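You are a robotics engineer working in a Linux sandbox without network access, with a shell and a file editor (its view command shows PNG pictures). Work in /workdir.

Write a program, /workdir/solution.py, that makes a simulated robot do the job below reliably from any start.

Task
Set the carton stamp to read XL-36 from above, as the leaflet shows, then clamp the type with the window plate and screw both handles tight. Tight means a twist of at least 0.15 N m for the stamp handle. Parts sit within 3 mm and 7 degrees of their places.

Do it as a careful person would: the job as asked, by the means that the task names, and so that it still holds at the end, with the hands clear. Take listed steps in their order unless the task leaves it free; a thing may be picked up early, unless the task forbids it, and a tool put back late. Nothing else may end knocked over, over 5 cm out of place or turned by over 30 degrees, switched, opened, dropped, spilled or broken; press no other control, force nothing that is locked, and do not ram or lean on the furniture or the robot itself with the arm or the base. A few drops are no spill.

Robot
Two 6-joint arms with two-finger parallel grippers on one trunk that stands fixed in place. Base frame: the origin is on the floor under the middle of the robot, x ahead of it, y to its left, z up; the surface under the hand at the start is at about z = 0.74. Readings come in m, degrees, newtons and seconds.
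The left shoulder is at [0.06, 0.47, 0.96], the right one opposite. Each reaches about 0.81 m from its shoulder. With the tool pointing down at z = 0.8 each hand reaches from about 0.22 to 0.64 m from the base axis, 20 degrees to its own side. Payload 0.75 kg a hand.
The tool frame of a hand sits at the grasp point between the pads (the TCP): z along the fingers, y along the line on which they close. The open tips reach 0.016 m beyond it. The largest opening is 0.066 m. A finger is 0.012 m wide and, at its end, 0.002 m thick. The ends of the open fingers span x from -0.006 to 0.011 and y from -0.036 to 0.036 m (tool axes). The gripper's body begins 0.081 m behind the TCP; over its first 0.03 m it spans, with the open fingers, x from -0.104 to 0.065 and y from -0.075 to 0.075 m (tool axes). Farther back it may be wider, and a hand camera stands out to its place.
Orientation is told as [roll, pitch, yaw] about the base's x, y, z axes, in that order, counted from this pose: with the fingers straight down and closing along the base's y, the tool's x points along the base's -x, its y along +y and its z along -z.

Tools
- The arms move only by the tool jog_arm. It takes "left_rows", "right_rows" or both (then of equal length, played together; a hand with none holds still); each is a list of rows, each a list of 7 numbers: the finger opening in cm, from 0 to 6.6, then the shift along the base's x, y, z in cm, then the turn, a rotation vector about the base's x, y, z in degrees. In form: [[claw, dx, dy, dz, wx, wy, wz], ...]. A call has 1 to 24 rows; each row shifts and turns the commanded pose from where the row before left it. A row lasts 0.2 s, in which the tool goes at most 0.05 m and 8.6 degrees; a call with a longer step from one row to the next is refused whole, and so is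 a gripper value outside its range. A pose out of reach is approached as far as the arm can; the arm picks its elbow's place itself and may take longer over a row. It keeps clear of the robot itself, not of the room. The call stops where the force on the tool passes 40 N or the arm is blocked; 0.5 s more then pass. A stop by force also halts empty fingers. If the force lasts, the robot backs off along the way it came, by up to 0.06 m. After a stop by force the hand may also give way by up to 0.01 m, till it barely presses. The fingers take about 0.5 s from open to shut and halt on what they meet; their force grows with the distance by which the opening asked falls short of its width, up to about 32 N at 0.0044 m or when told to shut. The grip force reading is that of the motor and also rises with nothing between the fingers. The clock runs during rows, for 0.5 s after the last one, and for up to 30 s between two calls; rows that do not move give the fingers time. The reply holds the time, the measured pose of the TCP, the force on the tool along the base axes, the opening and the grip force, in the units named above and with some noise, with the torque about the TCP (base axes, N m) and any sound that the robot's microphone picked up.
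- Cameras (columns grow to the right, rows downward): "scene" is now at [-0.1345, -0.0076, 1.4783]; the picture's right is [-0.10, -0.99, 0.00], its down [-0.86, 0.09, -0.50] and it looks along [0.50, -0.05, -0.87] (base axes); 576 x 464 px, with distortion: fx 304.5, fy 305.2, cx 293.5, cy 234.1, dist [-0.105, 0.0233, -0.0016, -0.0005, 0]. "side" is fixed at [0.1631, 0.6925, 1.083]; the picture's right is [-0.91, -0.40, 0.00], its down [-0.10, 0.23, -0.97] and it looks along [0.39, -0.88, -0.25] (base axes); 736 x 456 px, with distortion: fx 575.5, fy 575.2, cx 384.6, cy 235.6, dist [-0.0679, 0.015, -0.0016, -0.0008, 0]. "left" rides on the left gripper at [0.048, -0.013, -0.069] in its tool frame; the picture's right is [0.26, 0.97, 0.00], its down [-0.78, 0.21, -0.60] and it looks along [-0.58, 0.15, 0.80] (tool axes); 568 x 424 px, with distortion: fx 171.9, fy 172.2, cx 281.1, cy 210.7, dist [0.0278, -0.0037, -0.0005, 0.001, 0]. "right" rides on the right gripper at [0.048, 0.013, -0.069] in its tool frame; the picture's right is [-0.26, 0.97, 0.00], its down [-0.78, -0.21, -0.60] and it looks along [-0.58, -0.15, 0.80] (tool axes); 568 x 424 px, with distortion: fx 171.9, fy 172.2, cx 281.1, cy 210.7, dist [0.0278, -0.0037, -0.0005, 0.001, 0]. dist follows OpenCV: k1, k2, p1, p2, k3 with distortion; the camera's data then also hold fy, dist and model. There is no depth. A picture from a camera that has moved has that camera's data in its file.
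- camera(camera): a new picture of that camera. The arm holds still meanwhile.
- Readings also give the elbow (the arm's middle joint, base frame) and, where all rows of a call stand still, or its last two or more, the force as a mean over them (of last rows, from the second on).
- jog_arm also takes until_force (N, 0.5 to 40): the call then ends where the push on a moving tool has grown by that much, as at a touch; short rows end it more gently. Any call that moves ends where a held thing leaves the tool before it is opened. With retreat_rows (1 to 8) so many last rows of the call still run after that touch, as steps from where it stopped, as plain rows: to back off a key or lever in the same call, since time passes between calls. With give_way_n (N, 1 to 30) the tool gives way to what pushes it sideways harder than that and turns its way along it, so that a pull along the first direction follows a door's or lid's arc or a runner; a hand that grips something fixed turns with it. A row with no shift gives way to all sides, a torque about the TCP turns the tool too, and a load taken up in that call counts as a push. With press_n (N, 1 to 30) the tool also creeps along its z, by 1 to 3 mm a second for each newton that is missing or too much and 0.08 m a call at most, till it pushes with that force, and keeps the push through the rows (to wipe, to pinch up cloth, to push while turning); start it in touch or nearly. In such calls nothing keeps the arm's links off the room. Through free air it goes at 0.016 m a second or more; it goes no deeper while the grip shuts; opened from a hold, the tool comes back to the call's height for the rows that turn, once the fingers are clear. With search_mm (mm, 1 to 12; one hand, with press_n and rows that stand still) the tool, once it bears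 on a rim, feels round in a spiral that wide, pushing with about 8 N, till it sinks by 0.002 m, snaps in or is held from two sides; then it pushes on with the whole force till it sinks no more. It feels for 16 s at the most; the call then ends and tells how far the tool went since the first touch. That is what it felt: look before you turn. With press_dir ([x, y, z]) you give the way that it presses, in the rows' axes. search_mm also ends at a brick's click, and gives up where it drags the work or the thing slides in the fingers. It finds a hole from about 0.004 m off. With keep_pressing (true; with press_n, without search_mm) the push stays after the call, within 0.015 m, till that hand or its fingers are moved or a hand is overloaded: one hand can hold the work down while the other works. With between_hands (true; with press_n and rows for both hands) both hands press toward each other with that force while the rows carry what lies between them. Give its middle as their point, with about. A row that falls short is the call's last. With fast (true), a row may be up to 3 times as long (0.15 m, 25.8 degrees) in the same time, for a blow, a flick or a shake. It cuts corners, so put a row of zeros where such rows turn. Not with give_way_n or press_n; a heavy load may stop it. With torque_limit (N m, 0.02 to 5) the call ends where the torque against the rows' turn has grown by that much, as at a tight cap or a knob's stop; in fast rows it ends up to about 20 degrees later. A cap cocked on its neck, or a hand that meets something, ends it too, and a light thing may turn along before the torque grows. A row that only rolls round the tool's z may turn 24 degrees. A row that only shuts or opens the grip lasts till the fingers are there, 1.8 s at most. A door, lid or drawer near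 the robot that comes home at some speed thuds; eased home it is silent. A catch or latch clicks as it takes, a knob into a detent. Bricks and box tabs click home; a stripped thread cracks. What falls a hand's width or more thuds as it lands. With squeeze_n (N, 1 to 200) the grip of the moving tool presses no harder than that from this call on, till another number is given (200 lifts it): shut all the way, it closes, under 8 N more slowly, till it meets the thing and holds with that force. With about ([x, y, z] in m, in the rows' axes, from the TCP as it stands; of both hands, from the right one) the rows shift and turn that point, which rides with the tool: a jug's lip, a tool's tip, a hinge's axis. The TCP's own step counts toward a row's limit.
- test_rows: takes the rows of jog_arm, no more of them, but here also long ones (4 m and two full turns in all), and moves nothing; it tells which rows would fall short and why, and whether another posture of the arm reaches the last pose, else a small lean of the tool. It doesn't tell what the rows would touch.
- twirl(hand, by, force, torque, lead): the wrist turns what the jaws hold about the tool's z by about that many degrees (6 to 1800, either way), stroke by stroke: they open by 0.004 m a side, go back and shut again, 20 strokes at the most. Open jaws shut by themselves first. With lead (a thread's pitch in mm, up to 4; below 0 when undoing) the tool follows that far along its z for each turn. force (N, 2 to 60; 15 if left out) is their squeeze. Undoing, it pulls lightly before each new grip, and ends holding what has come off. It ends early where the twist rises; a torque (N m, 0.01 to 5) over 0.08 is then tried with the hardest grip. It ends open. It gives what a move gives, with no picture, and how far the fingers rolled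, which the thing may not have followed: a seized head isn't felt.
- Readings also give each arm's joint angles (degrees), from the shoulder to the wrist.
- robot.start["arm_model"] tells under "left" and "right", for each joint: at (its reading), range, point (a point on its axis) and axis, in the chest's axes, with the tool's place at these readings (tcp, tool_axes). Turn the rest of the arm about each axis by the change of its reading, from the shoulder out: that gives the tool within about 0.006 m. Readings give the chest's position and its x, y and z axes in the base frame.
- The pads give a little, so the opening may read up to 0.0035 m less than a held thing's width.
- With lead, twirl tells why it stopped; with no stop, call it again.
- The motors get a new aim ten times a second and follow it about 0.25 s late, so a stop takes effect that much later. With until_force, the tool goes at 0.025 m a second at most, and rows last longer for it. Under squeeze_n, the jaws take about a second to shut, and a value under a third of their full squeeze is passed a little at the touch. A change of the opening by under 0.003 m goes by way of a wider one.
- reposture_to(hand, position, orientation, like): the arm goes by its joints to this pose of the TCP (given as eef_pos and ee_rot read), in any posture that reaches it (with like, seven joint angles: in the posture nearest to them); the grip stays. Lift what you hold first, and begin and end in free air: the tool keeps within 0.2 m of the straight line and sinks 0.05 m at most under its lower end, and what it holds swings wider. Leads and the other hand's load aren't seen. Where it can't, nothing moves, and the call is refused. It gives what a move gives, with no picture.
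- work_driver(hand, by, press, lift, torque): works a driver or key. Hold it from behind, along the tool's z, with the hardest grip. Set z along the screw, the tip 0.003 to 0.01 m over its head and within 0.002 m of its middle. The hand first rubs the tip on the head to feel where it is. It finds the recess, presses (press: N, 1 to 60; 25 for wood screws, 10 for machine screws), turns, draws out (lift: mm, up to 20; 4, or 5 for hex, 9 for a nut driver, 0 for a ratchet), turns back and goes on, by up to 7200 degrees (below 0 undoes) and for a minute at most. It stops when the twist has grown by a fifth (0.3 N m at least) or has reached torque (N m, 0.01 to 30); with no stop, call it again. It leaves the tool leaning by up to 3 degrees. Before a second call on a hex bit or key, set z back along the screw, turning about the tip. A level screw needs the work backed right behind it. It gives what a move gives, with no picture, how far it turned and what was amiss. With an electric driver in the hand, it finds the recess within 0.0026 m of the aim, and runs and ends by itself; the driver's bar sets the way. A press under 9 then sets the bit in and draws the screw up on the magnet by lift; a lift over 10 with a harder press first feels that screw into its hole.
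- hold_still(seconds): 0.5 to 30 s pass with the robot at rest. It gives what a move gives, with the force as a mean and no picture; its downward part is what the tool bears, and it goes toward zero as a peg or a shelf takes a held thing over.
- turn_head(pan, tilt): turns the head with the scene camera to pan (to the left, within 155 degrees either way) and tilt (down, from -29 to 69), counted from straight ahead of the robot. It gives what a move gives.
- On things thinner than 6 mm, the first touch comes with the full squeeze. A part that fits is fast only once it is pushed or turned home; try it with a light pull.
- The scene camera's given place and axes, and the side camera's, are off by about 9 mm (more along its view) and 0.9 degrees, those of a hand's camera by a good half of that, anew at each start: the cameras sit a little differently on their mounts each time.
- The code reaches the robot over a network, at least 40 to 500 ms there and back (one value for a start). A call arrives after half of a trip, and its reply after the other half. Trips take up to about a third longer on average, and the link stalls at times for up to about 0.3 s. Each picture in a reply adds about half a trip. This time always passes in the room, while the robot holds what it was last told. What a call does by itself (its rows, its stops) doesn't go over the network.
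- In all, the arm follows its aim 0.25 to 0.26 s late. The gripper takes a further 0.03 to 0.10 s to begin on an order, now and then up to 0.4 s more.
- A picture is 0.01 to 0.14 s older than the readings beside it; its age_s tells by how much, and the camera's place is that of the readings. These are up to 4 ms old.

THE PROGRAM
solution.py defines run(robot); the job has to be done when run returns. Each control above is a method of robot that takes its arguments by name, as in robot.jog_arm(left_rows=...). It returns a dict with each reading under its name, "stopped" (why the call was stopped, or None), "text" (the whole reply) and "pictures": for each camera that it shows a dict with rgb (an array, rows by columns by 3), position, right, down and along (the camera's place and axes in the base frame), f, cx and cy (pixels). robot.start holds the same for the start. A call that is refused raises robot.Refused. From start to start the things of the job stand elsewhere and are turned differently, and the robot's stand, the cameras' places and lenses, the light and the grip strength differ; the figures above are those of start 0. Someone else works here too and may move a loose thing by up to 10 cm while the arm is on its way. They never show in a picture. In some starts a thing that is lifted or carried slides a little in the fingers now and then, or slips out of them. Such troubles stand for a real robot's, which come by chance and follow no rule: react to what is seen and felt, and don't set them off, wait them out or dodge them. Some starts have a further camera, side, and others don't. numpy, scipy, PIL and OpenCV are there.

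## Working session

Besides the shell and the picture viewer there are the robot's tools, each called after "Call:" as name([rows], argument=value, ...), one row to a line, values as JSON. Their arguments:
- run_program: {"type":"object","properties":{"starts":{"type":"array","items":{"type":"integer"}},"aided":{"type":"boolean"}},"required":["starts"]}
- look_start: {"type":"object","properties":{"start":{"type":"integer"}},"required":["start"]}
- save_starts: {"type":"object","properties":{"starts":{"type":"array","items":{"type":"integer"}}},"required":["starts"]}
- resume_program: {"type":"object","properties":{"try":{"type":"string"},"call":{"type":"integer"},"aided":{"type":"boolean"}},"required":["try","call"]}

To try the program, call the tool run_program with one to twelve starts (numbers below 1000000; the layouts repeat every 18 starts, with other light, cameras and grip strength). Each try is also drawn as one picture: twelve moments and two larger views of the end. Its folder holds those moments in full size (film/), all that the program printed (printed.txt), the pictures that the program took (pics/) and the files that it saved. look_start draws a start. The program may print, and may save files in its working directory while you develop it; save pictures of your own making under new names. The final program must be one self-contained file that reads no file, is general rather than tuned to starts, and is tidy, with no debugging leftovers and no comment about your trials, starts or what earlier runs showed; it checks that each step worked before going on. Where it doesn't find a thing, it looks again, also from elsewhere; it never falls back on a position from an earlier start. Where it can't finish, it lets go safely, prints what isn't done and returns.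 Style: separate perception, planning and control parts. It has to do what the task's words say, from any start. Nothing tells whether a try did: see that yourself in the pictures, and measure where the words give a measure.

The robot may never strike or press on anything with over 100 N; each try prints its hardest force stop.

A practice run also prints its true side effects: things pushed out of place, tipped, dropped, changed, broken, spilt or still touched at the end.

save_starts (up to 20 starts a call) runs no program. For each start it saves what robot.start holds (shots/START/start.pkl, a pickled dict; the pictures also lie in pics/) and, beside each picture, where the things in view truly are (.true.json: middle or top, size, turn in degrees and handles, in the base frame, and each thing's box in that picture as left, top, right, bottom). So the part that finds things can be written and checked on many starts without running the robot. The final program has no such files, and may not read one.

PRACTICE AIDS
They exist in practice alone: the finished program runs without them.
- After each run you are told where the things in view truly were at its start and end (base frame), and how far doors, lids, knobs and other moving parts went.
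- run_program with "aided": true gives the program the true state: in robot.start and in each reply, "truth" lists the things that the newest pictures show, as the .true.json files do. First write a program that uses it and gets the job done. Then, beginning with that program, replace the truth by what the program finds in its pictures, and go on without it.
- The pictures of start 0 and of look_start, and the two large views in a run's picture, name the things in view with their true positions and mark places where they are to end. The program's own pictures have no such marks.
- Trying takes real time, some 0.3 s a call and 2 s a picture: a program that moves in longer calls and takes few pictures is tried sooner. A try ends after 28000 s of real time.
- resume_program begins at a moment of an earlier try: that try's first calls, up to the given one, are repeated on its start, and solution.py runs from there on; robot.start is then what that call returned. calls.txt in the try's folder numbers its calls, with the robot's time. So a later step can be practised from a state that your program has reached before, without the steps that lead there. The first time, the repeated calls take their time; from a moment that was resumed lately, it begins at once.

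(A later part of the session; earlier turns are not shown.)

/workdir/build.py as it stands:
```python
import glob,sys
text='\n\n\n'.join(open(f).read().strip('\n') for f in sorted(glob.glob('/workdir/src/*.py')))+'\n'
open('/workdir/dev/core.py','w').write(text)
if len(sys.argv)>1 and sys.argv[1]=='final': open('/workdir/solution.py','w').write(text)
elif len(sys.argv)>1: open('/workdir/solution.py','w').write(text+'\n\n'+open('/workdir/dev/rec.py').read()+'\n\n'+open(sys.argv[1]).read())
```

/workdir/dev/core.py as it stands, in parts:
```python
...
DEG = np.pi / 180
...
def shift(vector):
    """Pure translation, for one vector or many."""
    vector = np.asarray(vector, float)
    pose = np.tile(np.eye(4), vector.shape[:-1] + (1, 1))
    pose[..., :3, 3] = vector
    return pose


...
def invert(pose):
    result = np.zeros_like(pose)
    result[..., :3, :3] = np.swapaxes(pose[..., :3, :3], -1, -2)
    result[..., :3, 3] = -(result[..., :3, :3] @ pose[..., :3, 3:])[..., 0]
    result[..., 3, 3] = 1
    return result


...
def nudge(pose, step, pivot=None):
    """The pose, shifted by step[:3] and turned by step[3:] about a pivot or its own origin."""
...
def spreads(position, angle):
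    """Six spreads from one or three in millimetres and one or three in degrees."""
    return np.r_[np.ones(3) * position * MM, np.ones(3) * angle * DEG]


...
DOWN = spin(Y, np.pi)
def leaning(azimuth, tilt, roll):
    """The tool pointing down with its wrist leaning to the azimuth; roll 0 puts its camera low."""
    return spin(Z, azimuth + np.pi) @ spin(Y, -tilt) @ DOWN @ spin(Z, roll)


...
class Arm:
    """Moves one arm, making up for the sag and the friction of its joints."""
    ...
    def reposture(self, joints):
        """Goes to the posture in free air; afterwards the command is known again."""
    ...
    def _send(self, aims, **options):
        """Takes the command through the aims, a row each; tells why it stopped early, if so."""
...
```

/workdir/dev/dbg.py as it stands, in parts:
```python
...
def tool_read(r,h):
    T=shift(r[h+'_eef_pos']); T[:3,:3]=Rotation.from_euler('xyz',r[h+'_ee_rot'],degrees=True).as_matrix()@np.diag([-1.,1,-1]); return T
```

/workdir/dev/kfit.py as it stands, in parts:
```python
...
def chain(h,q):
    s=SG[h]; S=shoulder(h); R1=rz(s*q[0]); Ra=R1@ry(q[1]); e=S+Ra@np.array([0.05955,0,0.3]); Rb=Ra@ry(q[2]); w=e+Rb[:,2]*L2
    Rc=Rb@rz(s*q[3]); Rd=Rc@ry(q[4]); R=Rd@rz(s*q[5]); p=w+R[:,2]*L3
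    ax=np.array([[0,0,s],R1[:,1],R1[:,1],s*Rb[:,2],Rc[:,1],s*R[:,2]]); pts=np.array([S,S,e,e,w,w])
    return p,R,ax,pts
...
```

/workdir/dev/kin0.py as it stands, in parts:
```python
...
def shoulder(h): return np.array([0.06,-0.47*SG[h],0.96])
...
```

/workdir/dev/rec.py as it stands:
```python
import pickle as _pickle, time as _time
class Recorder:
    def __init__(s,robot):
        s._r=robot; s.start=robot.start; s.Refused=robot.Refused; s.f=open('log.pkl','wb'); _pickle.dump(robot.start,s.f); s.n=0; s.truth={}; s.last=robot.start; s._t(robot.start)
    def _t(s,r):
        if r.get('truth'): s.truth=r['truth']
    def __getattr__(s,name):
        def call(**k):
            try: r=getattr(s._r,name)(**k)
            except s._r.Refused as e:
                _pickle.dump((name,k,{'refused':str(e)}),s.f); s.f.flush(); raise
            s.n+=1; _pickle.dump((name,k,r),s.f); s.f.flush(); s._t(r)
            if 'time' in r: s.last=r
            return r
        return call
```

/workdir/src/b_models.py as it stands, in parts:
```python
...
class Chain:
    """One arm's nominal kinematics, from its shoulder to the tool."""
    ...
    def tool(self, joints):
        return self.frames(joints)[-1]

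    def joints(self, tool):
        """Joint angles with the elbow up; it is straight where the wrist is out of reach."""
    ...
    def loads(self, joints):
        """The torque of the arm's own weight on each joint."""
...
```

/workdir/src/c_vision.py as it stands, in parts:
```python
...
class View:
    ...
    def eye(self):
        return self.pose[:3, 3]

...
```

```bash
cd /workdir; cat >> dev/dbg.py <<'E'
def load(run):
    import glob
    f=open(glob.glob(f'/workdir/runs/{run}*/log.pkl')[0],'rb'); out=[]
    try:
        while True: out.append(pickle.load(f))
    except (EOFError,pickle.UnpicklingError): pass
    return out[0],out[1:]
E
head -48 runs/011_start0/printed.txt; cat > tmp/an6.py <<'E'
import sys; sys.path.insert(0,'/workdir/dev')
from dbg import *
np.set_printoptions(formatter={'float':lambda x:f'{x:6.2f}'})
st,log=load(sys.argv[1]); ch=Chain(1); sh=shift([.06,-.47,.96]); pq=None; pc=None
for i,(n,k,r) in enumerate(log):
    if n=='reposture_to' and k['hand']=='right':
        C=shift(k['position']); C[:3,:3]=Rotation.from_euler('xyz',k['orientation'],degrees=True).as_matrix(); C=C@DOWN
    if n=='jog_arm' and 'right_rows' in k:
        for row in k['right_rows']: C=nudge(C,np.array(row[1:])*spreads(10,1))
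        q=ch.joints(invert(sh)@tool_read(r,'right')); qc=ch.joints(invert(sh)@C); u=(qc-q)/DEG+ch.loads(q)*[0,.15,.15,.55,.55,0]
        if pq is not None and int(sys.argv[2])<=i<int(sys.argv[3]): print(i,'%2d'%len(k['right_rows']),'dc',(qc-pc)/DEG,'dq',(q-pq)/DEG,'u',u,'q12',q[1:3]/DEG,r['stopped'] or '',[a for a in r if 'reach' in a] or '')
        pq,pc=q,qc
E
python tmp/an6.py 011 12 70
```

```text
(True, array([-4.38, -1.2 ,  3.84,  2.52,  0.55, -5.84])) 8.3
(True, array([ 0.38,  0.5 ,  0.08, -0.12,  0.1 , -0.16])) 11.1
(True, array([-1.36,  0.24,  0.05, -0.11, -0.14,  0.01])) 13.6
(True, array([-0.26, -0.22,  0.28, -0.05, -0.1 ,  0.09])) 15.7
glide [ 1.5   1.73 -0.93  0.26 -0.05 -0.15] bias [-0.01 -0.1   0.08  0.03 -0.17  0.1 ]
    [-0.47 -0.35 -1.86 -0.38  0.23  0.15]
    [-1.06 -0.59 -1.8  -0.48  0.31  0.3 ]
    [ 1.36  1.1   5.37 -0.13 -0.    0.23]
    [0.87 1.47 2.51 0.05 0.1  0.17]
    [-1.12 -1.26 -5.45 -0.29  0.24 -0.08]
    [-0.29 -0.96 -1.75 -0.05 -0.17 -0.43]
    [ 0.43 -0.15 -0.46  0.18 -0.51 -0.12]
  ok [ 0.43 -0.15 -0.46  0.18 -0.51 -0.12] 6
  look [0.11 0.3  0.06 0.02 0.07 0.06] [ 0.62 -0.15 -0.95  0.1  -0.65 -0.15]
glide [ 0.88  0.05  1.78  0.09 -0.1  -0.07] bias [ 0.04  0.09 -0.13 -0.16  0.23  0.27]
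    [ 1.27 -0.43  0.93 -0.47 -0.41 -0.31]
    [-0.86  0.48  0.18 -0.96 -0.47  0.1 ]
    [ 1.44  0.32  0.4  -1.   -0.9  -0.55]
    [-1.38 -0.67 -0.22 -1.27 -0.32 -0.2 ]
    [-0.59  0.08  0.23 -1.15 -0.48 -0.2 ]
    [-0.07  0.28  0.55 -1.13 -0.65 -0.3 ]
    [ 0.26  0.63  0.88 -1.02 -0.73 -0.25]
  ok [ 0.26  0.63  0.88 -1.02 -0.73 -0.25] 6
  look [0.08 0.63 0.19 0.04 0.01 0.06] [ 0.19  0.68  0.69 -1.16 -0.79 -0.33]
glide [-3.11 -2.48 -4.17 -0.46  0.69  0.19] bias [-0.05 -0.41  0.7   0.04 -0.06 -0.16]
    [ 1.55  0.88  1.12  0.16 -0.3   0.01]
    [ 0.29  0.48  0.79  0.13  0.05 -0.09]
    [-0.72  0.04  1.04  0.01  0.12  0.16]
    [-0.22 -0.73 -0.01 -0.55 -0.11  0.06]
    [ 0.5   0.01  0.34 -0.44 -0.09 -0.43]
    [-0.1   0.94  1.85 -0.44 -0.09 -0.13]
    [ 1.99  0.57  2.98 -0.78 -0.56 -0.07]
  ok [ 1.99  0.57  2.98 -0.78 -0.56 -0.07] 6
  look [ 0.11  0.37  0.24 -0.06 -0.01  0.05] [ 2.14  1.12  2.75 -0.82 -0.68 -0.17]
glide [ 2.16  0.4  -0.81  0.25 -0.01 -0.26] bias [-0.02  0.29 -0.6   0.04  0.44  0.12]
    [ 0.09  0.1   0.83  0.43 -0.01  0.13]
    [-0.24 -1.98  0.14 -0.18  0.2  -0.01]
  ok [ 0.01 -0.12  0.5  -0.05 -0.05 -0.06] 2
  look [ 0.21  0.14  0.29 -0.01 -0.02  0.04] [ 0.38  0.22  0.51 -0.15 -0.17 -0.12]
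glide [ 0.01  0.39 -9.24  0.06 -0.25  0.25] bias [ 0.06  0.84 -0.09  0.38  0.13 -0.25]
    [-0.55 -1.96 -8.64 -0.57  0.22 -0.14]
    [ 1.15  2.65  6.67  0.39 -0.1  -0.02]
    [ 2.27  1.18  5.51  0.02 -0.41  0.03]
    [ 0.59  0.33  2.32 -0.13  0.01  0.06]
    [-0.26 -0.07  0.69 -0.14  0.    0.35]
    [ 2.18  0.94  6.27 -0.09 -0.24 -0.06]
    [ 1.85  2.86  9.1   0.42 -0.47  0.6 ]
  ok [ 1.85  2.86  9.1   0.42 -0.47  0.6 ] 6
12 24 dc [ -7.48  11.94 -23.79  20.38  -2.83 -176.95] dq [ -7.40  11.14 -24.35  19.96  -2.46 -177.00] u [ -0.00   0.14   1.16   0.09  -0.63  -0.20] q12 [ 61.36  29.29]  
13  3 dc [ -0.16  -0.10  -0.40   0.44  -0.06  -3.89] dq [ -0.09   0.20  -0.09   0.49  -0.28  -3.87] u [ -0.07  -0.16   0.85   0.05  -0.41  -0.21] q12 [ 61.56  29.21]  
14  6 dc [ -0.01   0.77   6.21   0.94  -5.63  -2.91] dq [ -0.01   0.10   6.81   0.84  -5.77  -3.13] u [ -0.07   0.51   0.25   0.15  -0.29   0.00] q12 [ 61.65  36.01]  
15  4 dc [  0.00   0.00   0.45   0.33  -0.96  -0.19] dq [ -0.04   0.10  -0.13   0.38  -0.61  -0.06] u [ -0.03   0.42   0.83   0.10  -0.63  -0.12] q12 [ 61.75  35.88]  
16  4 dc [ -0.00  -0.00   0.33   0.05  -0.20  -0.17] dq [ -0.01  -0.01   0.08   0.04  -0.23   0.04] u [ -0.02   0.43   1.08   0.10  -0.60  -0.33] q12 [ 61.74  35.96]  
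17  4 dc [  0.00   0.00   0.29   0.05   0.00  -0.25] dq [  0.04  -0.11   1.47   0.11  -0.80  -0.46] u [ -0.06   0.54  -0.11   0.05   0.19  -0.12] q12 [ 61.62  37.43]  
18  4 dc [  0.00   0.00  -1.27  -0.39   0.88   0.44] dq [  0.01  -0.05  -0.51  -0.33   0.55   0.26] u [ -0.07   0.60  -0.86  -0.00   0.53   0.06] q12 [ 61.57  36.92]  
19  4 dc [ -0.00   0.72  -1.90  -0.09   1.19   0.41] dq [ -0.00   0.71  -2.82  -0.09   1.73   0.59] u [ -0.06   0.62   0.06   0.00  -0.01  -0.12] q12 [ 62.28  34.10]  
20  4 dc [  0.00   0.44  -0.00  -0.11   0.12   0.06] dq [ -0.03   0.86  -1.10   0.03   0.81  -0.05] u [ -0.03   0.20   1.16  -0.14  -0.70  -0.02] q12 [ 63.15  33.00]  
21  4 dc [  0.00   0.11  -0.10  -0.20   0.11   0.32] dq [  0.01   0.01   0.15  -0.11   0.10   0.42] u [ -0.04   0.30   0.91  -0.23  -0.69  -0.12] q12 [ 63.15  33.15]  
23  7 dc [ -2.24 -10.90  12.09   0.93  -1.30  -3.36] dq [ -2.29 -10.21  13.24   0.72  -2.25  -3.57] u [  0.02  -0.45  -0.24  -0.02   0.26   0.09] q12 [ 52.95  46.38]  
24  6 dc [  0.13   4.03   2.04   1.36  -4.13  -2.44] dq [  0.06   2.91   1.69   1.38  -3.99  -2.52] u [  0.10   0.69   0.11  -0.04   0.11   0.17] q12 [ 55.85  48.07]  
25  4 dc [ -0.46   0.00   0.00   1.01   0.30  -0.77] dq [ -0.19   0.06  -0.06   0.81   0.21  -0.61] u [ -0.16   0.63   0.16   0.16   0.20   0.02] q12 [ 55.91  48.01]  
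26  4 dc [ -0.19  -0.00   0.00   0.37  -0.32  -0.28] dq [ -0.30  -0.08   0.20   0.54  -0.32  -0.20] u [ -0.05   0.71  -0.04  -0.02   0.19  -0.06] q12 [ 55.83  48.22]  
27  4 dc [  0.00   0.00   0.00   0.23   0.38  -0.42] dq [ -0.03   0.17  -0.26   0.35   0.72  -0.49] u [ -0.03   0.54   0.22  -0.15  -0.15   0.02] q12 [ 56.00  47.95]  
28  4 dc [  0.00  -0.00   0.00  -0.32  -0.60   0.28] dq [ -0.00   0.01  -0.04  -0.04  -0.70   0.04] u [ -0.02   0.53   0.26  -0.42  -0.05   0.26] q12 [ 56.00  47.91]  
29  4 dc [  0.00  -0.00  -0.00  -0.05   0.62   0.05] dq [ -0.01  -0.10   0.23  -0.02   0.06   0.02] u [ -0.01   0.63   0.03  -0.44   0.51   0.28] q12 [ 55.91  48.15]  
30  4 dc [  0.00   0.00   0.00   0.33   0.12  -0.30] dq [ -0.03   0.07  -0.09   0.07   0.21  -0.05] u [  0.02   0.56   0.12  -0.19   0.42   0.04] q12 [ 55.98  48.06]  
31  4 dc [ -0.00  -0.00   0.00   0.09  -0.26  -0.10] dq [  0.01  -0.03   0.07  -0.08   0.03   0.11] u [  0.01   0.58   0.04  -0.02   0.12  -0.17] q12 [ 55.95  48.13]  
33  7 dc [ -0.93  -7.03   2.98  -2.34   2.91   1.47] dq [ -0.87  -5.43   2.63  -2.27   3.31   1.25] u [ -0.05  -1.05   0.40  -0.07  -0.27   0.06] q12 [ 50.52  50.76]  
34  6 dc [ -0.14   3.43   3.04   1.96  -5.53  -3.20] dq [ -0.08   2.20   2.50   1.73  -5.62  -2.89] u [ -0.11   0.19   0.94   0.16  -0.18  -0.26] q12 [ 52.72  53.26]  
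35  4 dc [  0.00   0.00   0.59  -0.42   0.48   0.22] dq [ -0.05  -0.03   0.87   0.01   0.40  -0.06] u [ -0.06   0.22   0.66  -0.26  -0.11   0.02] q12 [ 52.69  54.13]  
36  4 dc [  0.00   0.00   0.00   0.36  -0.69  -0.43] dq [  0.01   0.07  -0.18  -0.11  -0.15  -0.15] u [ -0.07   0.15   0.84   0.21  -0.64  -0.25] q12 [ 52.76  53.95]  
37  4 dc [ -0.00  -0.00  -0.00   0.13  -0.12   0.24] dq [ -0.01   0.10  -0.10   0.04  -0.21   0.15] u [ -0.06   0.05   0.94   0.31  -0.56  -0.16] q12 [ 52.86  53.84]  
38  4 dc [ -0.19  -0.00   0.00   0.73   0.56  -0.81] dq [ -0.13  -0.07   0.15   0.77   0.01  -0.51] u [ -0.12   0.12   0.79   0.26  -0.00  -0.46] q12 [ 52.79  54.00]  
39  4 dc [  0.00   0.00   0.00  -0.43   0.12  -0.01] dq [ -0.04   0.00   0.02  -0.00   0.25  -0.48] u [ -0.07   0.11   0.77  -0.17  -0.14   0.01] q12 [ 52.79  54.02]  
40  4 dc [ -0.00   0.00   0.00  -0.04  -0.36   0.56] dq [ -0.08  -0.02   0.33   0.04  -0.38   0.04] u [  0.00   0.13   0.44  -0.26  -0.12   0.53] q12 [ 52.77  54.35]  
41  4 dc [ -0.21   0.00   0.00   1.21   0.35  -0.81] dq [ -0.04  -0.09   0.54   0.68  -0.14  -0.29] u [ -0.16   0.22  -0.11   0.28   0.37   0.01] q12 [ 52.68  54.89]  
43  7 dc [  0.34  -4.06  -3.64  -3.06   4.87   4.11] dq [  0.00  -3.18  -3.38  -2.49   4.63   3.94] u [  0.18  -0.67  -0.35  -0.29   0.63   0.18] q12 [ 49.51  51.52]  
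44  7 dc [  0.12   4.14   3.37   1.42  -4.51  -3.27] dq [  0.25   2.59   3.36   0.98  -4.21  -3.11] u [  0.04   0.88  -0.36   0.16   0.32   0.02] q12 [ 52.10  54.88]  
45  4 dc [  0.00   0.10  -0.00  -0.33  -0.60   0.41] dq [  0.01   0.52  -0.76  -0.36   0.09   0.63] u [  0.04   0.46   0.40   0.19  -0.37  -0.19] q12 [ 52.62  54.12]  
46  4 dc [  0.00  -0.00  -0.00   0.30  -0.04  -0.35] dq [ -0.00  -0.00   0.11   0.64  -0.42  -0.61] u [  0.04   0.47   0.29  -0.16   0.01   0.06] q12 [ 52.62  54.23]  
47  4 dc [ -0.37   0.00   0.00   0.26   0.72  -0.24] dq [ -0.16  -0.04   0.10   0.01   0.29  -0.09] u [ -0.18   0.50   0.20   0.08   0.43  -0.09] q12 [ 52.58  54.32]  
49 24 dc [  4.83  15.24 -30.80  -5.92  22.20 180.75] dq [  4.51  15.25 -30.88  -5.77  22.67 180.48] u [  0.14   0.56   0.27   0.07  -0.10   0.18] q12 [ 67.82  23.44]  
50  9 dc [  0.47   1.97 -11.55  -0.20  -2.42  16.06] dq [  0.52   1.48  -7.22  -0.18  -4.49  15.55] u [  0.09   1.07  -4.05   0.05   2.01   0.69] q12 [ 69.30  16.22]  
51  6 dc [  0.05  -2.66  11.74   1.63  -8.34  -3.74] dq [  0.02  -1.82   6.73   1.17  -5.56  -2.60] u [  0.12   0.22   0.97   0.50  -0.76  -0.44] q12 [ 67.48  22.94]  
52  4 dc [  0.00   0.00   0.99   0.34  -0.95  -1.06] dq [  0.03  -0.13   0.64   0.48  -1.02  -0.91] u [  0.10   0.36   1.32   0.35  -0.69  -0.60] q12 [ 67.35  23.58]  
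53  4 dc [ -0.00   0.00   1.25  -0.44  -0.88  -0.26] dq [ -0.04  -0.70   3.93  -0.21  -2.20  -0.96] u [  0.14   1.05  -1.36   0.13   0.62   0.10] q12 [ 66.65  27.51]  
54  4 dc [  0.00  -0.47   1.50   0.69  -0.62  -0.01] dq [  0.02  -0.02  -0.02   0.46   0.03   0.07] u [  0.12   0.60   0.17   0.35  -0.04   0.02] q12 [ 66.63  27.48]  
55  4 dc [ -0.00  -0.45  -0.00  -0.33  -0.33  -0.02] dq [  0.02   0.08  -0.72  -0.20   0.17   0.15] u [  0.10   0.07   0.89   0.23  -0.53  -0.15] q12 [ 66.71  26.76]  
56  4 dc [ -0.00  -0.20   0.00  -0.03  -0.03   0.24] dq [  0.01   0.28  -0.86  -0.17   0.41   0.55] u [  0.09  -0.41   1.76   0.37  -0.97  -0.46] q12 [ 66.99  25.90]  
57  4 dc [  0.00  -0.07   0.00   0.25   0.35  -0.48] dq [ -0.02  -0.55   2.14   0.47  -1.07  -1.04] u [  0.11   0.07  -0.39   0.14   0.44   0.11] q12 [ 66.44  28.04]  
58  4 dc [  0.00  -0.53   1.14  -0.39  -0.62   0.40] dq [  0.00  -0.08   0.49  -0.47  -0.20   0.70] u [  0.10  -0.39   0.26   0.22   0.01  -0.19] q12 [ 66.37  28.53]  
60  7 dc [  0.65   3.68 -16.92  -1.39  11.21   5.07] dq [  0.60   1.89 -15.51  -1.17  10.61   4.76] u [  0.16   1.41  -1.14   0.01   0.63   0.12] q12 [ 68.26  13.02]  
61  7 dc [  0.01   5.10   0.76   0.38  -3.80  -1.66] dq [ -0.02   4.56   4.18   0.39  -5.59  -2.90] u [  0.18   1.95  -4.56   0.00   2.40   1.37] q12 [ 72.83  17.20]  
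62  4 dc [  0.00   0.75  -0.44  -0.44   0.77   1.02] dq [  0.04  -2.09   6.86   0.12  -2.72  -0.70] u [  0.14   4.78 -11.87  -0.56   5.88   3.09] q12 [ 70.74  24.06]  ['right hand out of reach, approached as far as the arm can']
63  4 dc [ -0.00  -1.09   3.08  -0.17  -0.73   0.24] dq [  0.00   0.36   0.72  -0.14   0.29   0.75] u [  0.13   3.33  -9.52  -0.59   4.85   2.57] q12 [ 71.10  24.78]  
64  4 dc [  0.00  -0.00  -1.87  -0.16   1.79   0.68] dq [ -0.02  -0.21  -0.68  -0.26   0.79   0.21] u [  0.16   3.54 -10.72  -0.48   5.86   3.04] q12 [ 70.88  24.11]  
65  4 dc [ -0.00   0.00  -0.49   0.51   0.53   0.28] dq [  0.02  -0.51   0.57   0.30   0.57   0.36] u [  0.14   4.05 -11.78  -0.27   5.82   2.96] q12 [ 70.38  24.68]  
66  4 dc [  0.00   0.00  -0.01   0.01   0.41  -0.44] dq [  0.02   1.15  -4.85   0.03   2.43   0.36] u [  0.12   2.91  -6.93  -0.29   3.81   2.15] q12 [ 71.53  19.83]  
67  4 dc [  0.00  -3.32   3.73  -0.26  -3.17  -1.19] dq [ -0.02  -1.76   3.29  -0.08  -2.77  -1.20] u [  0.14   1.35  -6.49  -0.47   3.42   2.16] q12 [ 69.76  23.12]  
68  4 dc [  0.00   1.04  -1.01  -0.26   1.00   0.94] dq [  0.02   0.59  -1.98  -0.33   1.76   1.16] u [  0.12   1.80  -5.53  -0.39   2.66   1.94] q12 [ 70.36  21.14]  
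```

```bash
cd /workdir; cat > dev/x2.py <<'E'
np.set_printoptions(precision=2,suppress=True,linewidth=200)
def run(robot):
    robot=Recorder(robot); arms={n:Arm(robot,n) for n in('left','right')}
    arms['left'].reposture(np.array([5,-10,105,0,85,5])*DEG); a=arms['right']
    q=a.chain.joints(invert(a.shoulder)@shift([.52,-.03,.85])@leaning(-90*DEG,28*DEG,0))
    a.reposture(a.chain.joints(invert(a.shoulder)@shift([.45,-.1,.95])@leaning(-90*DEG,28*DEG,0))); a.reposture(q)
    c=a.chain.joints(invert(a.shoulder)@a.command); A=lambda c:a.shoulder@a.chain.tool(c); E=np.eye(6)*DEG
    for kick in (0,1):
        for d in (.1*E[5],.1*E[4],.04*E[0],.12*E[2],.25*np.array([0,.5,-1,0,.5,0])*DEG):
            for s in [1]*10+[-1]*13:
                c=c+s*d; a._send(([A(c+.5*E[1])] if kick else [])+[A(c)]*(1 if kick else 2))
E
python build.py dev/x2.py
```

```text
(no output)
```

Call:
run_program(starts=[0], aided=true)

```text
start 0: the program ran to its end; ended at 234 s after 233 calls; force stops 0; side effects: none; picture: runs/012_start0/film.png
truly, at the start (base frame, m): letter x type middle [0.446, 0.059, 0.767], turned 155.0 degrees; letter l type middle [0.637, 0.067, 0.767], turned -38.0 degrees; dash type middle [0.459, -0.103, 0.767], turned 97.0 degrees; figure three type middle [0.389, 0.217, 0.767], turned 41.0 degrees; figure six type middle [0.519, 0.259, 0.756], turned 48.0 degrees; window plate middle [0.64, -0.09, 0.763], turned -90.0 degrees; stamp handle middle [0.525, -0.284, 0.764], turned -86.0 degrees; stamp handle middle [0.493, -0.22, 0.775], turned 104.0 degrees; figure two type middle [0.455, 0.12, 0.767], turned -90.0 degrees; figure four type middle [0.535, 0.12, 0.767], turned -90.0 degrees; stamp frame middle [0.52, -0.02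, 0.775], turned -90.0 degrees; letter m type middle [0.615, 0.12, 0.767], turned -90.0 degrees; stamp board middle [0.54, -0.02, 0.75], turned -90.0 degrees
truly, at the end (base frame, m): letter x type middle [0.446, 0.059, 0.767], turned 155.0 degrees; letter l type middle [0.637, 0.067, 0.767], turned -38.0 degrees; dash type middle [0.459, -0.103, 0.767], turned 97.0 degrees; figure three type middle [0.389, 0.217, 0.767], turned 41.0 degrees; figure six type middle [0.519, 0.259, 0.756], turned 48.0 degrees; window plate middle [0.64, -0.09, 0.763], turned -90.0 degrees; stamp handle middle [0.525, -0.284, 0.764], turned -86.0 degrees; stamp handle middle [0.493, -0.22, 0.775], turned 104.0 degrees; stamp frame middle [0.52, -0.02, 0.775], turned -90.0 degrees; stamp board middle [0.54, -0.02, 0.75], turned -90.0 degrees; figure four type middle [0.535, 0.12, 0.767], turned -90.0 degrees; figure two type middle [0.455, 0.12, 0.767], turned -90.0 degrees; letter m type middle [0.615, 0.12, 0.767], turned -90.0 degrees; stamp leaflet middle [0.818, -0.02, 0.873], turned -91.0 degrees
```

```bash
cd /workdir; cat > tmp/an7.py <<'E'
import sys; sys.path.insert(0,'/workdir/dev')
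from dbg import *
np.set_printoptions(formatter={'float':lambda x:f'{x:5.2f}'},linewidth=250)
st,log=load(sys.argv[1]); ch=Chain(1); sh=shift([.06,-.47,.96])
Q=np.array([ch.joints(invert(sh)@tool_read(r,'right')) for n,k,r in log[2:]])/DEG
print(Q[0])
for b,js in enumerate([[5],[4],[0],[2,4],[1,2,4]]*2):
    q=Q[b*23:b*23+24]
    for j in js: print('kick' if b>4 else '    ',b%5,'j',j,q[1:,j]-q[0,j])
E
python tmp/an7.py 012
```

```text
[36.90 54.70 44.92 24.65 64.22 -60.75]
     0 j 5 [-0.03 -0.01 -0.01  0.25  0.25  0.32  0.31  0.34  0.69  0.68  0.66  0.66  0.59  0.56  0.53  0.51  0.27  0.24  0.23  0.21 -0.17 -0.17 -0.21]
     1 j 4 [ 0.08  0.18 -0.06  0.03  0.02  0.33  0.33  0.76  0.72  0.69  0.69  0.71  1.03  1.02  1.03  1.06  1.06  0.30  0.24  0.21  0.17 -0.02  0.01]
     2 j 0 [-0.01 -0.02  0.03  0.03  0.08  0.09  0.09  0.21  0.22  0.22  0.22  0.21  0.22  0.22  0.22  0.21  0.16  0.09  0.09  0.03 -0.02 -0.03 -0.03]
     3 j 2 [ 0.15  0.55  0.74  0.74  0.78  1.12  1.10  1.16  1.11  1.16  1.09  1.09  0.86  1.24  1.00  0.28  0.39  0.19  0.00 -0.17 -0.77 -0.83 -1.45]
     3 j 4 [-0.26 -0.27 -0.36 -0.36 -0.38 -0.51 -0.32 -0.02  0.00  0.02  0.09  0.06  0.36 -0.31  0.09  0.53  0.40  0.09  0.26  0.28  0.78  0.53  0.82]
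     4 j 1 [ 0.03 -0.07 -0.06  0.05  0.10  0.25  0.30  0.19  0.22  0.38  0.47  0.37  0.38  0.38  0.42  0.34  0.44  0.32  0.32  0.27  0.25  0.17  0.15]
     4 j 2 [-0.05  0.13 -0.10 -0.24 -0.33 -0.65 -0.74 -0.56 -0.60 -0.89 -1.08 -0.89 -0.88 -0.87 -0.49 -0.28 -0.47  0.32  0.32  0.99  1.25  1.67  1.72]
     4 j 4 [ 0.03 -0.15 -0.12 -0.14 -0.10  0.13  0.17  0.01  0.02  0.24  0.37  0.19  0.18  0.16 -0.01 -0.16  0.01 -0.53 -0.54 -0.78 -0.90 -1.12 -1.14]
kick 0 j 5 [ 0.30  0.14  0.19  0.60  0.69  0.48  0.45  1.30  1.17  1.12  0.83  1.07  1.12  0.69  0.77  0.66  0.55  0.48  0.35  0.26 -0.06 -0.52 -0.43]
kick 1 j 4 [-0.05  0.07  0.37  0.47  0.72  0.11  1.14  0.68  1.31  1.25  1.16  1.27  0.77  0.75  0.68  0.75  0.53  0.16  0.46  0.01  0.12 -0.24 -0.38]
kick 2 j 0 [ 0.04 -0.00  0.05  0.15  0.17  0.24  0.22  0.31  0.27  0.30  0.30  0.34  0.33  0.31  0.31  0.31  0.31  0.31  0.29  0.31  0.16  0.15  0.13]
kick 3 j 2 [ 0.17 -0.11 -0.01  0.19 -0.31 -0.25  0.21  0.42  0.78  0.75  0.54  0.00 -0.04  0.75  0.57  0.45 -0.24 -0.56  0.13 -0.83 -0.44 -0.09 -0.53]
kick 3 j 4 [ 0.43  0.13  0.63  0.58  0.99  1.00  0.64  0.60  0.28  0.35  0.81  1.05  1.12  0.17  0.42  0.49  0.91  1.16  0.01  0.92  0.51  0.32  0.66]
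kick 4 j 1 [-0.04  0.14  0.08  0.35  0.46  0.45  0.67  0.65  0.67  0.64  0.59  0.61  0.61  0.62  0.61  0.64  0.66  0.65  0.60  0.55  0.48  0.40  0.50]
kick 4 j 2 [ 0.04 -0.59 -0.65 -1.74 -2.07 -1.81 -2.39 -2.43 -2.56 -2.47 -2.13 -1.93 -1.91 -1.43 -1.69 -1.66 -1.76 -1.74 -1.25 -1.06 -0.50  0.00  0.42]
kick 4 j 4 [-0.00  0.36  0.28  0.71  0.95  0.66  1.17  1.13  1.22  1.08  0.80  0.66  0.73  0.38  0.85  0.72  1.01  0.96  0.59  0.55  0.14 -0.15 -0.43]
```

```bash
cd /workdir; python tmp/an6.py 012 3 74 | cut -c1-150
```

```text
4  2 dc [  0.00  -0.00   0.00   0.00  -0.00   0.10] dq [  0.00   0.05  -0.09  -0.01   0.04   0.02] u [  0.05   0.64   0.40   0.08  -0.31  -0.01] q12 [
5  2 dc [  0.00   0.00  -0.00  -0.00   0.00   0.10] dq [  0.00   0.01   0.01   0.00  -0.01  -0.01] u [  0.05   0.63   0.39   0.08  -0.30   0.10] q12 [
6  2 dc [ -0.00   0.00  -0.00  -0.00   0.00   0.10] dq [  0.00  -0.01   0.03  -0.02  -0.06   0.27] u [  0.04   0.64   0.36   0.10  -0.24  -0.07] q12 [
7  2 dc [  0.00  -0.00   0.00   0.00  -0.00   0.10] dq [  0.00   0.01   0.01   0.00  -0.01  -0.01] u [  0.04   0.63   0.35   0.10  -0.23   0.04] q12 [
8  2 dc [  0.00  -0.00   0.00   0.00  -0.00   0.10] dq [  0.02  -0.06   0.15  -0.01  -0.13   0.07] u [  0.03   0.69   0.20   0.11  -0.10   0.07] q12 [
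9  2 dc [  0.00   0.00  -0.00  -0.00   0.00   0.10] dq [  0.00   0.01   0.01   0.00  -0.01  -0.01] u [  0.03   0.68   0.19   0.11  -0.08   0.17] q12 [
10  2 dc [ -0.00   0.00  -0.00  -0.00   0.00   0.10] dq [ -0.02   0.23  -0.39   0.03   0.24   0.03] u [  0.05   0.46   0.58   0.08  -0.32   0.25] q12 
11  2 dc [ -0.00   0.00  -0.00  -0.00   0.00   0.10] dq [ -0.00   0.02  -0.01   0.00   0.01   0.35] u [  0.05   0.44   0.59   0.07  -0.33  -0.00] q12 
12  2 dc [  0.00   0.00   0.00  -0.00   0.00   0.10] dq [  0.00   0.01   0.01   0.00  -0.01  -0.01] u [  0.05   0.43   0.58   0.07  -0.32   0.11] q12 
13  2 dc [  0.00   0.00   0.00   0.00  -0.00  -0.10] dq [  0.01  -0.02   0.07   0.01  -0.05  -0.02] u [  0.05   0.45   0.51   0.06  -0.27   0.02] q12 
14  2 dc [  0.00   0.00   0.00   0.00   0.00  -0.10] dq [  0.00   0.01   0.01   0.00  -0.01  -0.01] u [  0.05   0.44   0.50   0.06  -0.25  -0.07] q12 
15  2 dc [  0.00   0.00  -0.00  -0.00   0.00  -0.10] dq [  0.00  -0.11   0.25   0.03  -0.13  -0.06] u [  0.04   0.55   0.25   0.03  -0.12  -0.11] q12 
16  2 dc [  0.00  -0.00   0.00   0.00  -0.00  -0.10] dq [  0.00  -0.06   0.16   0.00  -0.31  -0.03] u [  0.04   0.61   0.10   0.03   0.19  -0.17] q12 
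17  2 dc [  0.00  -0.00   0.00   0.00  -0.00  -0.10] dq [ -0.01  -0.01   0.06   0.01  -0.04  -0.03] u [  0.05   0.62   0.04   0.01   0.22  -0.24] q12 
18  2 dc [  0.00   0.00   0.00   0.00   0.00  -0.10] dq [ -0.02   0.08  -0.11   0.05   0.12  -0.02] u [  0.06   0.55   0.15  -0.04   0.10  -0.32] q12 
19  2 dc [  0.00   0.00  -0.00  -0.00   0.00  -0.10] dq [  0.05   0.03  -0.08  -0.12   0.06  -0.23] u [  0.01   0.51   0.23   0.09   0.04  -0.19] q12 
20  2 dc [  0.00  -0.00   0.00   0.00  -0.00  -0.10] dq [ -0.00  -0.04   0.11   0.02  -0.06  -0.04] u [  0.01   0.55   0.12   0.07   0.11  -0.25] q12 
21  2 dc [  0.00   0.00   0.00   0.00  -0.00  -0.10] dq [  0.00   0.01   0.01   0.00  -0.01  -0.01] u [  0.01   0.54   0.12   0.07   0.12  -0.34] q12 
22  2 dc [  0.00   0.00  -0.00  -0.00   0.00  -0.10] dq [  0.01  -0.01   0.07   0.01  -0.05  -0.02] u [  0.00   0.56   0.05   0.06   0.17  -0.43] q12 
23  2 dc [  0.00   0.00  -0.00   0.00   0.00  -0.10] dq [ -0.01  -0.02   0.07   0.01  -0.05  -0.38] u [  0.01   0.58  -0.02   0.05   0.22  -0.15] q12 
24  2 dc [  0.00   0.00   0.00  -0.00   0.00  -0.10] dq [  0.00   0.00   0.00   0.00   0.00   0.00] u [  0.01   0.58  -0.02   0.05   0.22  -0.25] q12 
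25  2 dc [  0.00   0.00   0.00   0.00   0.00  -0.10] dq [ -0.01  -0.00   0.02   0.06   0.07  -0.04] u [  0.02   0.58  -0.04  -0.01   0.14  -0.30] q12 
26  2 dc [  0.00  -0.00   0.00   0.00   0.10  -0.00] dq [ -0.01   0.04  -0.08   0.02   0.08  -0.09] u [  0.03   0.54   0.04  -0.03   0.16  -0.21] q12 
27  2 dc [  0.00   0.00  -0.00   0.00   0.10   0.00] dq [ -0.00   0.03  -0.04  -0.07   0.10   0.12] u [  0.04   0.51   0.08   0.04   0.16  -0.33] q12 
28  2 dc [  0.00  -0.00   0.00   0.00   0.10   0.00] dq [  0.03  -0.05   0.36  -0.04  -0.24  -0.07] u [  0.01   0.56  -0.28   0.08   0.50  -0.26] q12 
29  2 dc [ -0.00   0.00  -0.00  -0.00   0.10   0.00] dq [ -0.01   0.03  -0.04   0.05   0.09  -0.38] u [  0.01   0.53  -0.24   0.03   0.51   0.12] q12 
30  2 dc [  0.00   0.00  -0.00  -0.00   0.10   0.00] dq [  0.00   0.01   0.01   0.00  -0.01  -0.01] u [  0.01   0.52  -0.25   0.02   0.62   0.13] q12 
31  2 dc [  0.00  -0.00   0.00  -0.00   0.10   0.00] dq [ -0.03   0.00  -0.03   0.04   0.31   0.06] u [  0.04   0.52  -0.22  -0.01   0.41   0.07] q12 
32  2 dc [  0.00   0.00  -0.00  -0.00   0.10   0.00] dq [  0.00   0.00   0.00   0.00   0.00   0.00] u [  0.04   0.52  -0.22  -0.01   0.51   0.07] q12 
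33  2 dc [  0.00  -0.00   0.00   0.00   0.10  -0.00] dq [  0.02   0.07  -0.16  -0.06   0.43   0.08] u [  0.02   0.45  -0.06   0.05   0.18  -0.01] q12 
34  2 dc [ -0.00   0.00  -0.00   0.00   0.10  -0.00] dq [ -0.00  -0.05   0.09   0.01  -0.04  -0.02] u [  0.02   0.50  -0.15   0.04   0.32   0.01] q12 
35  2 dc [ -0.00   0.00  -0.00   0.00   0.10   0.00] dq [  0.01  -0.00   0.02   0.00  -0.02   0.00] u [  0.00   0.50  -0.17   0.04   0.44   0.00] q12 
36  2 dc [  0.00   0.00  -0.00  -0.00  -0.10   0.00] dq [  0.00   0.00   0.00   0.00   0.00   0.00] u [  0.00   0.50  -0.17   0.04   0.34   0.00] q12 
37  2 dc [  0.00   0.00   0.00   0.00  -0.10  -0.00] dq [  0.01   0.02  -0.04  -0.01   0.01   0.02] u [ -0.00   0.48  -0.13   0.04   0.23  -0.01] q12 
38  2 dc [ -0.00   0.00  -0.00  -0.00  -0.10   0.00] dq [  0.00   0.04  -0.60   0.03   0.32   0.20] u [ -0.01   0.44   0.47   0.01  -0.19  -0.21] q12 
39  2 dc [  0.00  -0.00   0.00   0.00  -0.10  -0.00] dq [  0.00   0.01   0.01   0.00  -0.01  -0.01] u [ -0.01   0.43   0.46   0.01  -0.28  -0.21] q12 
40  2 dc [  0.00   0.00  -0.00   0.00  -0.10   0.00] dq [  0.01   0.02  -0.04  -0.01   0.01   0.02] u [ -0.02   0.41   0.50   0.01  -0.39  -0.22] q12 
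41  2 dc [ -0.00   0.00  -0.00   0.00  -0.10   0.00] dq [ -0.01   0.03  -0.05  -0.00   0.03   0.01] u [ -0.01   0.39   0.55   0.02  -0.52  -0.23] q12 
42  2 dc [ -0.00   0.00  -0.00  -0.00  -0.10   0.00] dq [  0.00   0.00   0.00   0.00   0.00   0.00] u [ -0.01   0.39   0.55   0.02  -0.62  -0.23] q12 
43  2 dc [ -0.00  -0.00   0.00   0.00  -0.10  -0.00] dq [ -0.02   0.00   0.13   0.03  -0.75  -0.52] u [  0.01   0.38   0.42  -0.01   0.04   0.29] q12 
44  2 dc [  0.00  -0.00   0.00   0.00  -0.10  -0.00] dq [  0.01  -0.01   0.08   0.01  -0.06  -0.03] u [  0.01   0.39   0.34  -0.02   0.00   0.32] q12 
45  2 dc [  0.00  -0.00   0.00   0.00  -0.10  -0.00] dq [ -0.01  -0.01   0.05   0.01  -0.03  -0.02] u [  0.02   0.41   0.30  -0.03  -0.07   0.34] q12 
46  2 dc [ -0.00   0.00  -0.00  -0.00  -0.10   0.00] dq [  0.01  -0.02   0.06   0.01  -0.04  -0.01] u [  0.01   0.43   0.24  -0.04  -0.13   0.35] q12 
47  2 dc [  0.00   0.00   0.00  -0.00  -0.10   0.00] dq [  0.00  -0.01   0.04  -0.10  -0.19   0.39] u [  0.00   0.44   0.20   0.07  -0.04  -0.04] q12 
48  2 dc [ -0.00   0.00  -0.00  -0.00  -0.10   0.00] dq [ -0.01   0.03  -0.05  -0.00   0.03   0.01] u [  0.01   0.41   0.25   0.07  -0.17  -0.04] q12 
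49  2 dc [  0.04   0.00  -0.00   0.00   0.00  -0.00] dq [ -0.01   0.03  -0.05  -0.00   0.03   0.01] u [  0.06   0.38   0.31   0.07  -0.19  -0.05] q12 
50  2 dc [  0.04  -0.00   0.00   0.00  -0.00  -0.00] dq [ -0.01   0.05  -0.10   0.02   0.09   0.09] u [  0.11   0.33   0.40   0.05  -0.29  -0.14] q12 
51  2 dc [  0.04   0.00  -0.00   0.00   0.00  -0.00] dq [  0.04   0.02  -0.07  -0.12   0.07   0.11] u [  0.10   0.32   0.47   0.17  -0.36  -0.25] q12 
52  2 dc [  0.04   0.00  -0.00  -0.00   0.00   0.00] dq [  0.01  -0.02   0.06   0.01  -0.04  -0.01] u [  0.14   0.34   0.41   0.17  -0.32  -0.23] q12 
53  2 dc [  0.04   0.00  -0.00  -0.00   0.00   0.00] dq [  0.04  -0.07   0.16  -0.05  -0.19   0.02] u [  0.13   0.41   0.25   0.21  -0.14  -0.26] q12 
54  2 dc [  0.04  -0.00   0.00   0.00   0.00  -0.00] dq [  0.02  -0.13   0.29   0.07  -0.29  -0.07] u [  0.16   0.54  -0.04   0.14   0.15  -0.19] q12 
55  2 dc [  0.04   0.00  -0.00  -0.00   0.00   0.00] dq [ -0.01   0.09  -0.16   0.04   0.15   0.00] u [  0.20   0.45   0.12   0.10  -0.00  -0.19] q12 
56  2 dc [  0.04  -0.00   0.00   0.00  -0.00  -0.00] dq [  0.12   0.06   0.01  -0.04   0.06   0.01] u [  0.12   0.39   0.11   0.14  -0.07  -0.19] q12 
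57  2 dc [  0.04   0.00  -0.00   0.00   0.00  -0.00] dq [  0.01   0.01  -0.05  -0.01   0.03   0.02] u [  0.15   0.38   0.15   0.15  -0.09  -0.22] q12 
58  2 dc [  0.04   0.00  -0.00  -0.00  -0.00   0.00] dq [  0.00   0.00   0.00   0.00   0.00   0.00] u [  0.19   0.38   0.15   0.15  -0.09  -0.22] q12 
59  2 dc [ -0.04   0.00   0.00   0.00   0.00  -0.00] dq [  0.01   0.01  -0.05  -0.01   0.03   0.02] u [  0.15   0.36   0.20   0.15  -0.12  -0.24] q12 
60  2 dc [ -0.04   0.00   0.00  -0.00  -0.00   0.00] dq [ -0.01   0.04  -0.08   0.02   0.08  -0.09] u [  0.12   0.32   0.28   0.13  -0.20  -0.15] q12 
61  2 dc [ -0.04   0.00  -0.00  -0.00   0.00   0.00] dq [  0.00  -0.12   0.26   0.24  -0.40  -0.24] u [  0.07   0.44   0.02  -0.11   0.20   0.09] q12 
62  2 dc [ -0.04  -0.00   0.00   0.00  -0.00  -0.00] dq [  0.01   0.03  -0.03  -0.00   0.00   0.01] u [  0.03   0.42   0.05  -0.11   0.20   0.08] q12 
63  2 dc [ -0.04   0.00  -0.00   0.00   0.00  -0.00] dq [  0.00   0.00   0.00   0.00   0.00   0.00] u [ -0.01   0.42   0.05  -0.11   0.20   0.08] q12 
64  2 dc [ -0.04   0.00  -0.00  -0.00   0.00   0.00] dq [ -0.01  -0.00   0.01   0.03   0.04  -0.11] u [ -0.04   0.42   0.05  -0.14   0.16   0.19] q12 
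65  2 dc [ -0.04   0.00  -0.00  -0.00   0.00   0.00] dq [ -0.05   0.01  -0.01  -0.01  -0.03   0.05] u [ -0.03   0.41   0.06  -0.12   0.18   0.15] q12 
66  2 dc [ -0.04   0.00   0.00   0.00  -0.00  -0.00] dq [ -0.07   0.08  -0.15   0.00   0.10  -0.03] u [ -0.00   0.33   0.21  -0.13   0.09   0.18] q12 
67  2 dc [ -0.04   0.00  -0.00   0.00   0.00   0.00] dq [ -0.01   0.03  -0.05  -0.00   0.03   0.01] u [ -0.04   0.30   0.26  -0.12   0.06   0.18] q12 
68  2 dc [ -0.04  -0.00   0.00   0.00  -0.00  -0.00] dq [ -0.06  -0.04   0.05   0.05   0.05  -0.16] u [ -0.02   0.34   0.21  -0.17   0.01   0.34] q12 
69  2 dc [ -0.04   0.00   0.00   0.00  -0.00  -0.00] dq [ -0.05   0.01  -0.02  -0.01  -0.01   0.05] u [ -0.01   0.33   0.23  -0.15   0.02   0.29] q12 
70  2 dc [ -0.04  -0.00   0.00   0.00  -0.00  -0.00] dq [ -0.01  -0.01   0.03   0.00  -0.00   0.16] u [ -0.04   0.34   0.20  -0.16   0.02   0.12] q12 
71  2 dc [ -0.04  -0.00   0.00   0.00  -0.00  -0.00] dq [  0.00   0.01   0.01   0.00  -0.01  -0.01] u [ -0.08   0.34   0.19  -0.16   0.04   0.13] q12 
72  2 dc [ -0.00   0.00   0.12  -0.00   0.00   0.00] dq [  0.01   0.04   0.15  -0.14  -0.26   0.08] u [ -0.09   0.29   0.16  -0.02   0.30   0.05] q12 
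73  2 dc [  0.00  -0.00   0.12   0.00  -0.00   0.00] dq [ -0.02   0.02   0.39   0.06  -0.00  -0.03] u [ -0.07   0.27  -0.11  -0.08   0.30   0.08] q12 
```

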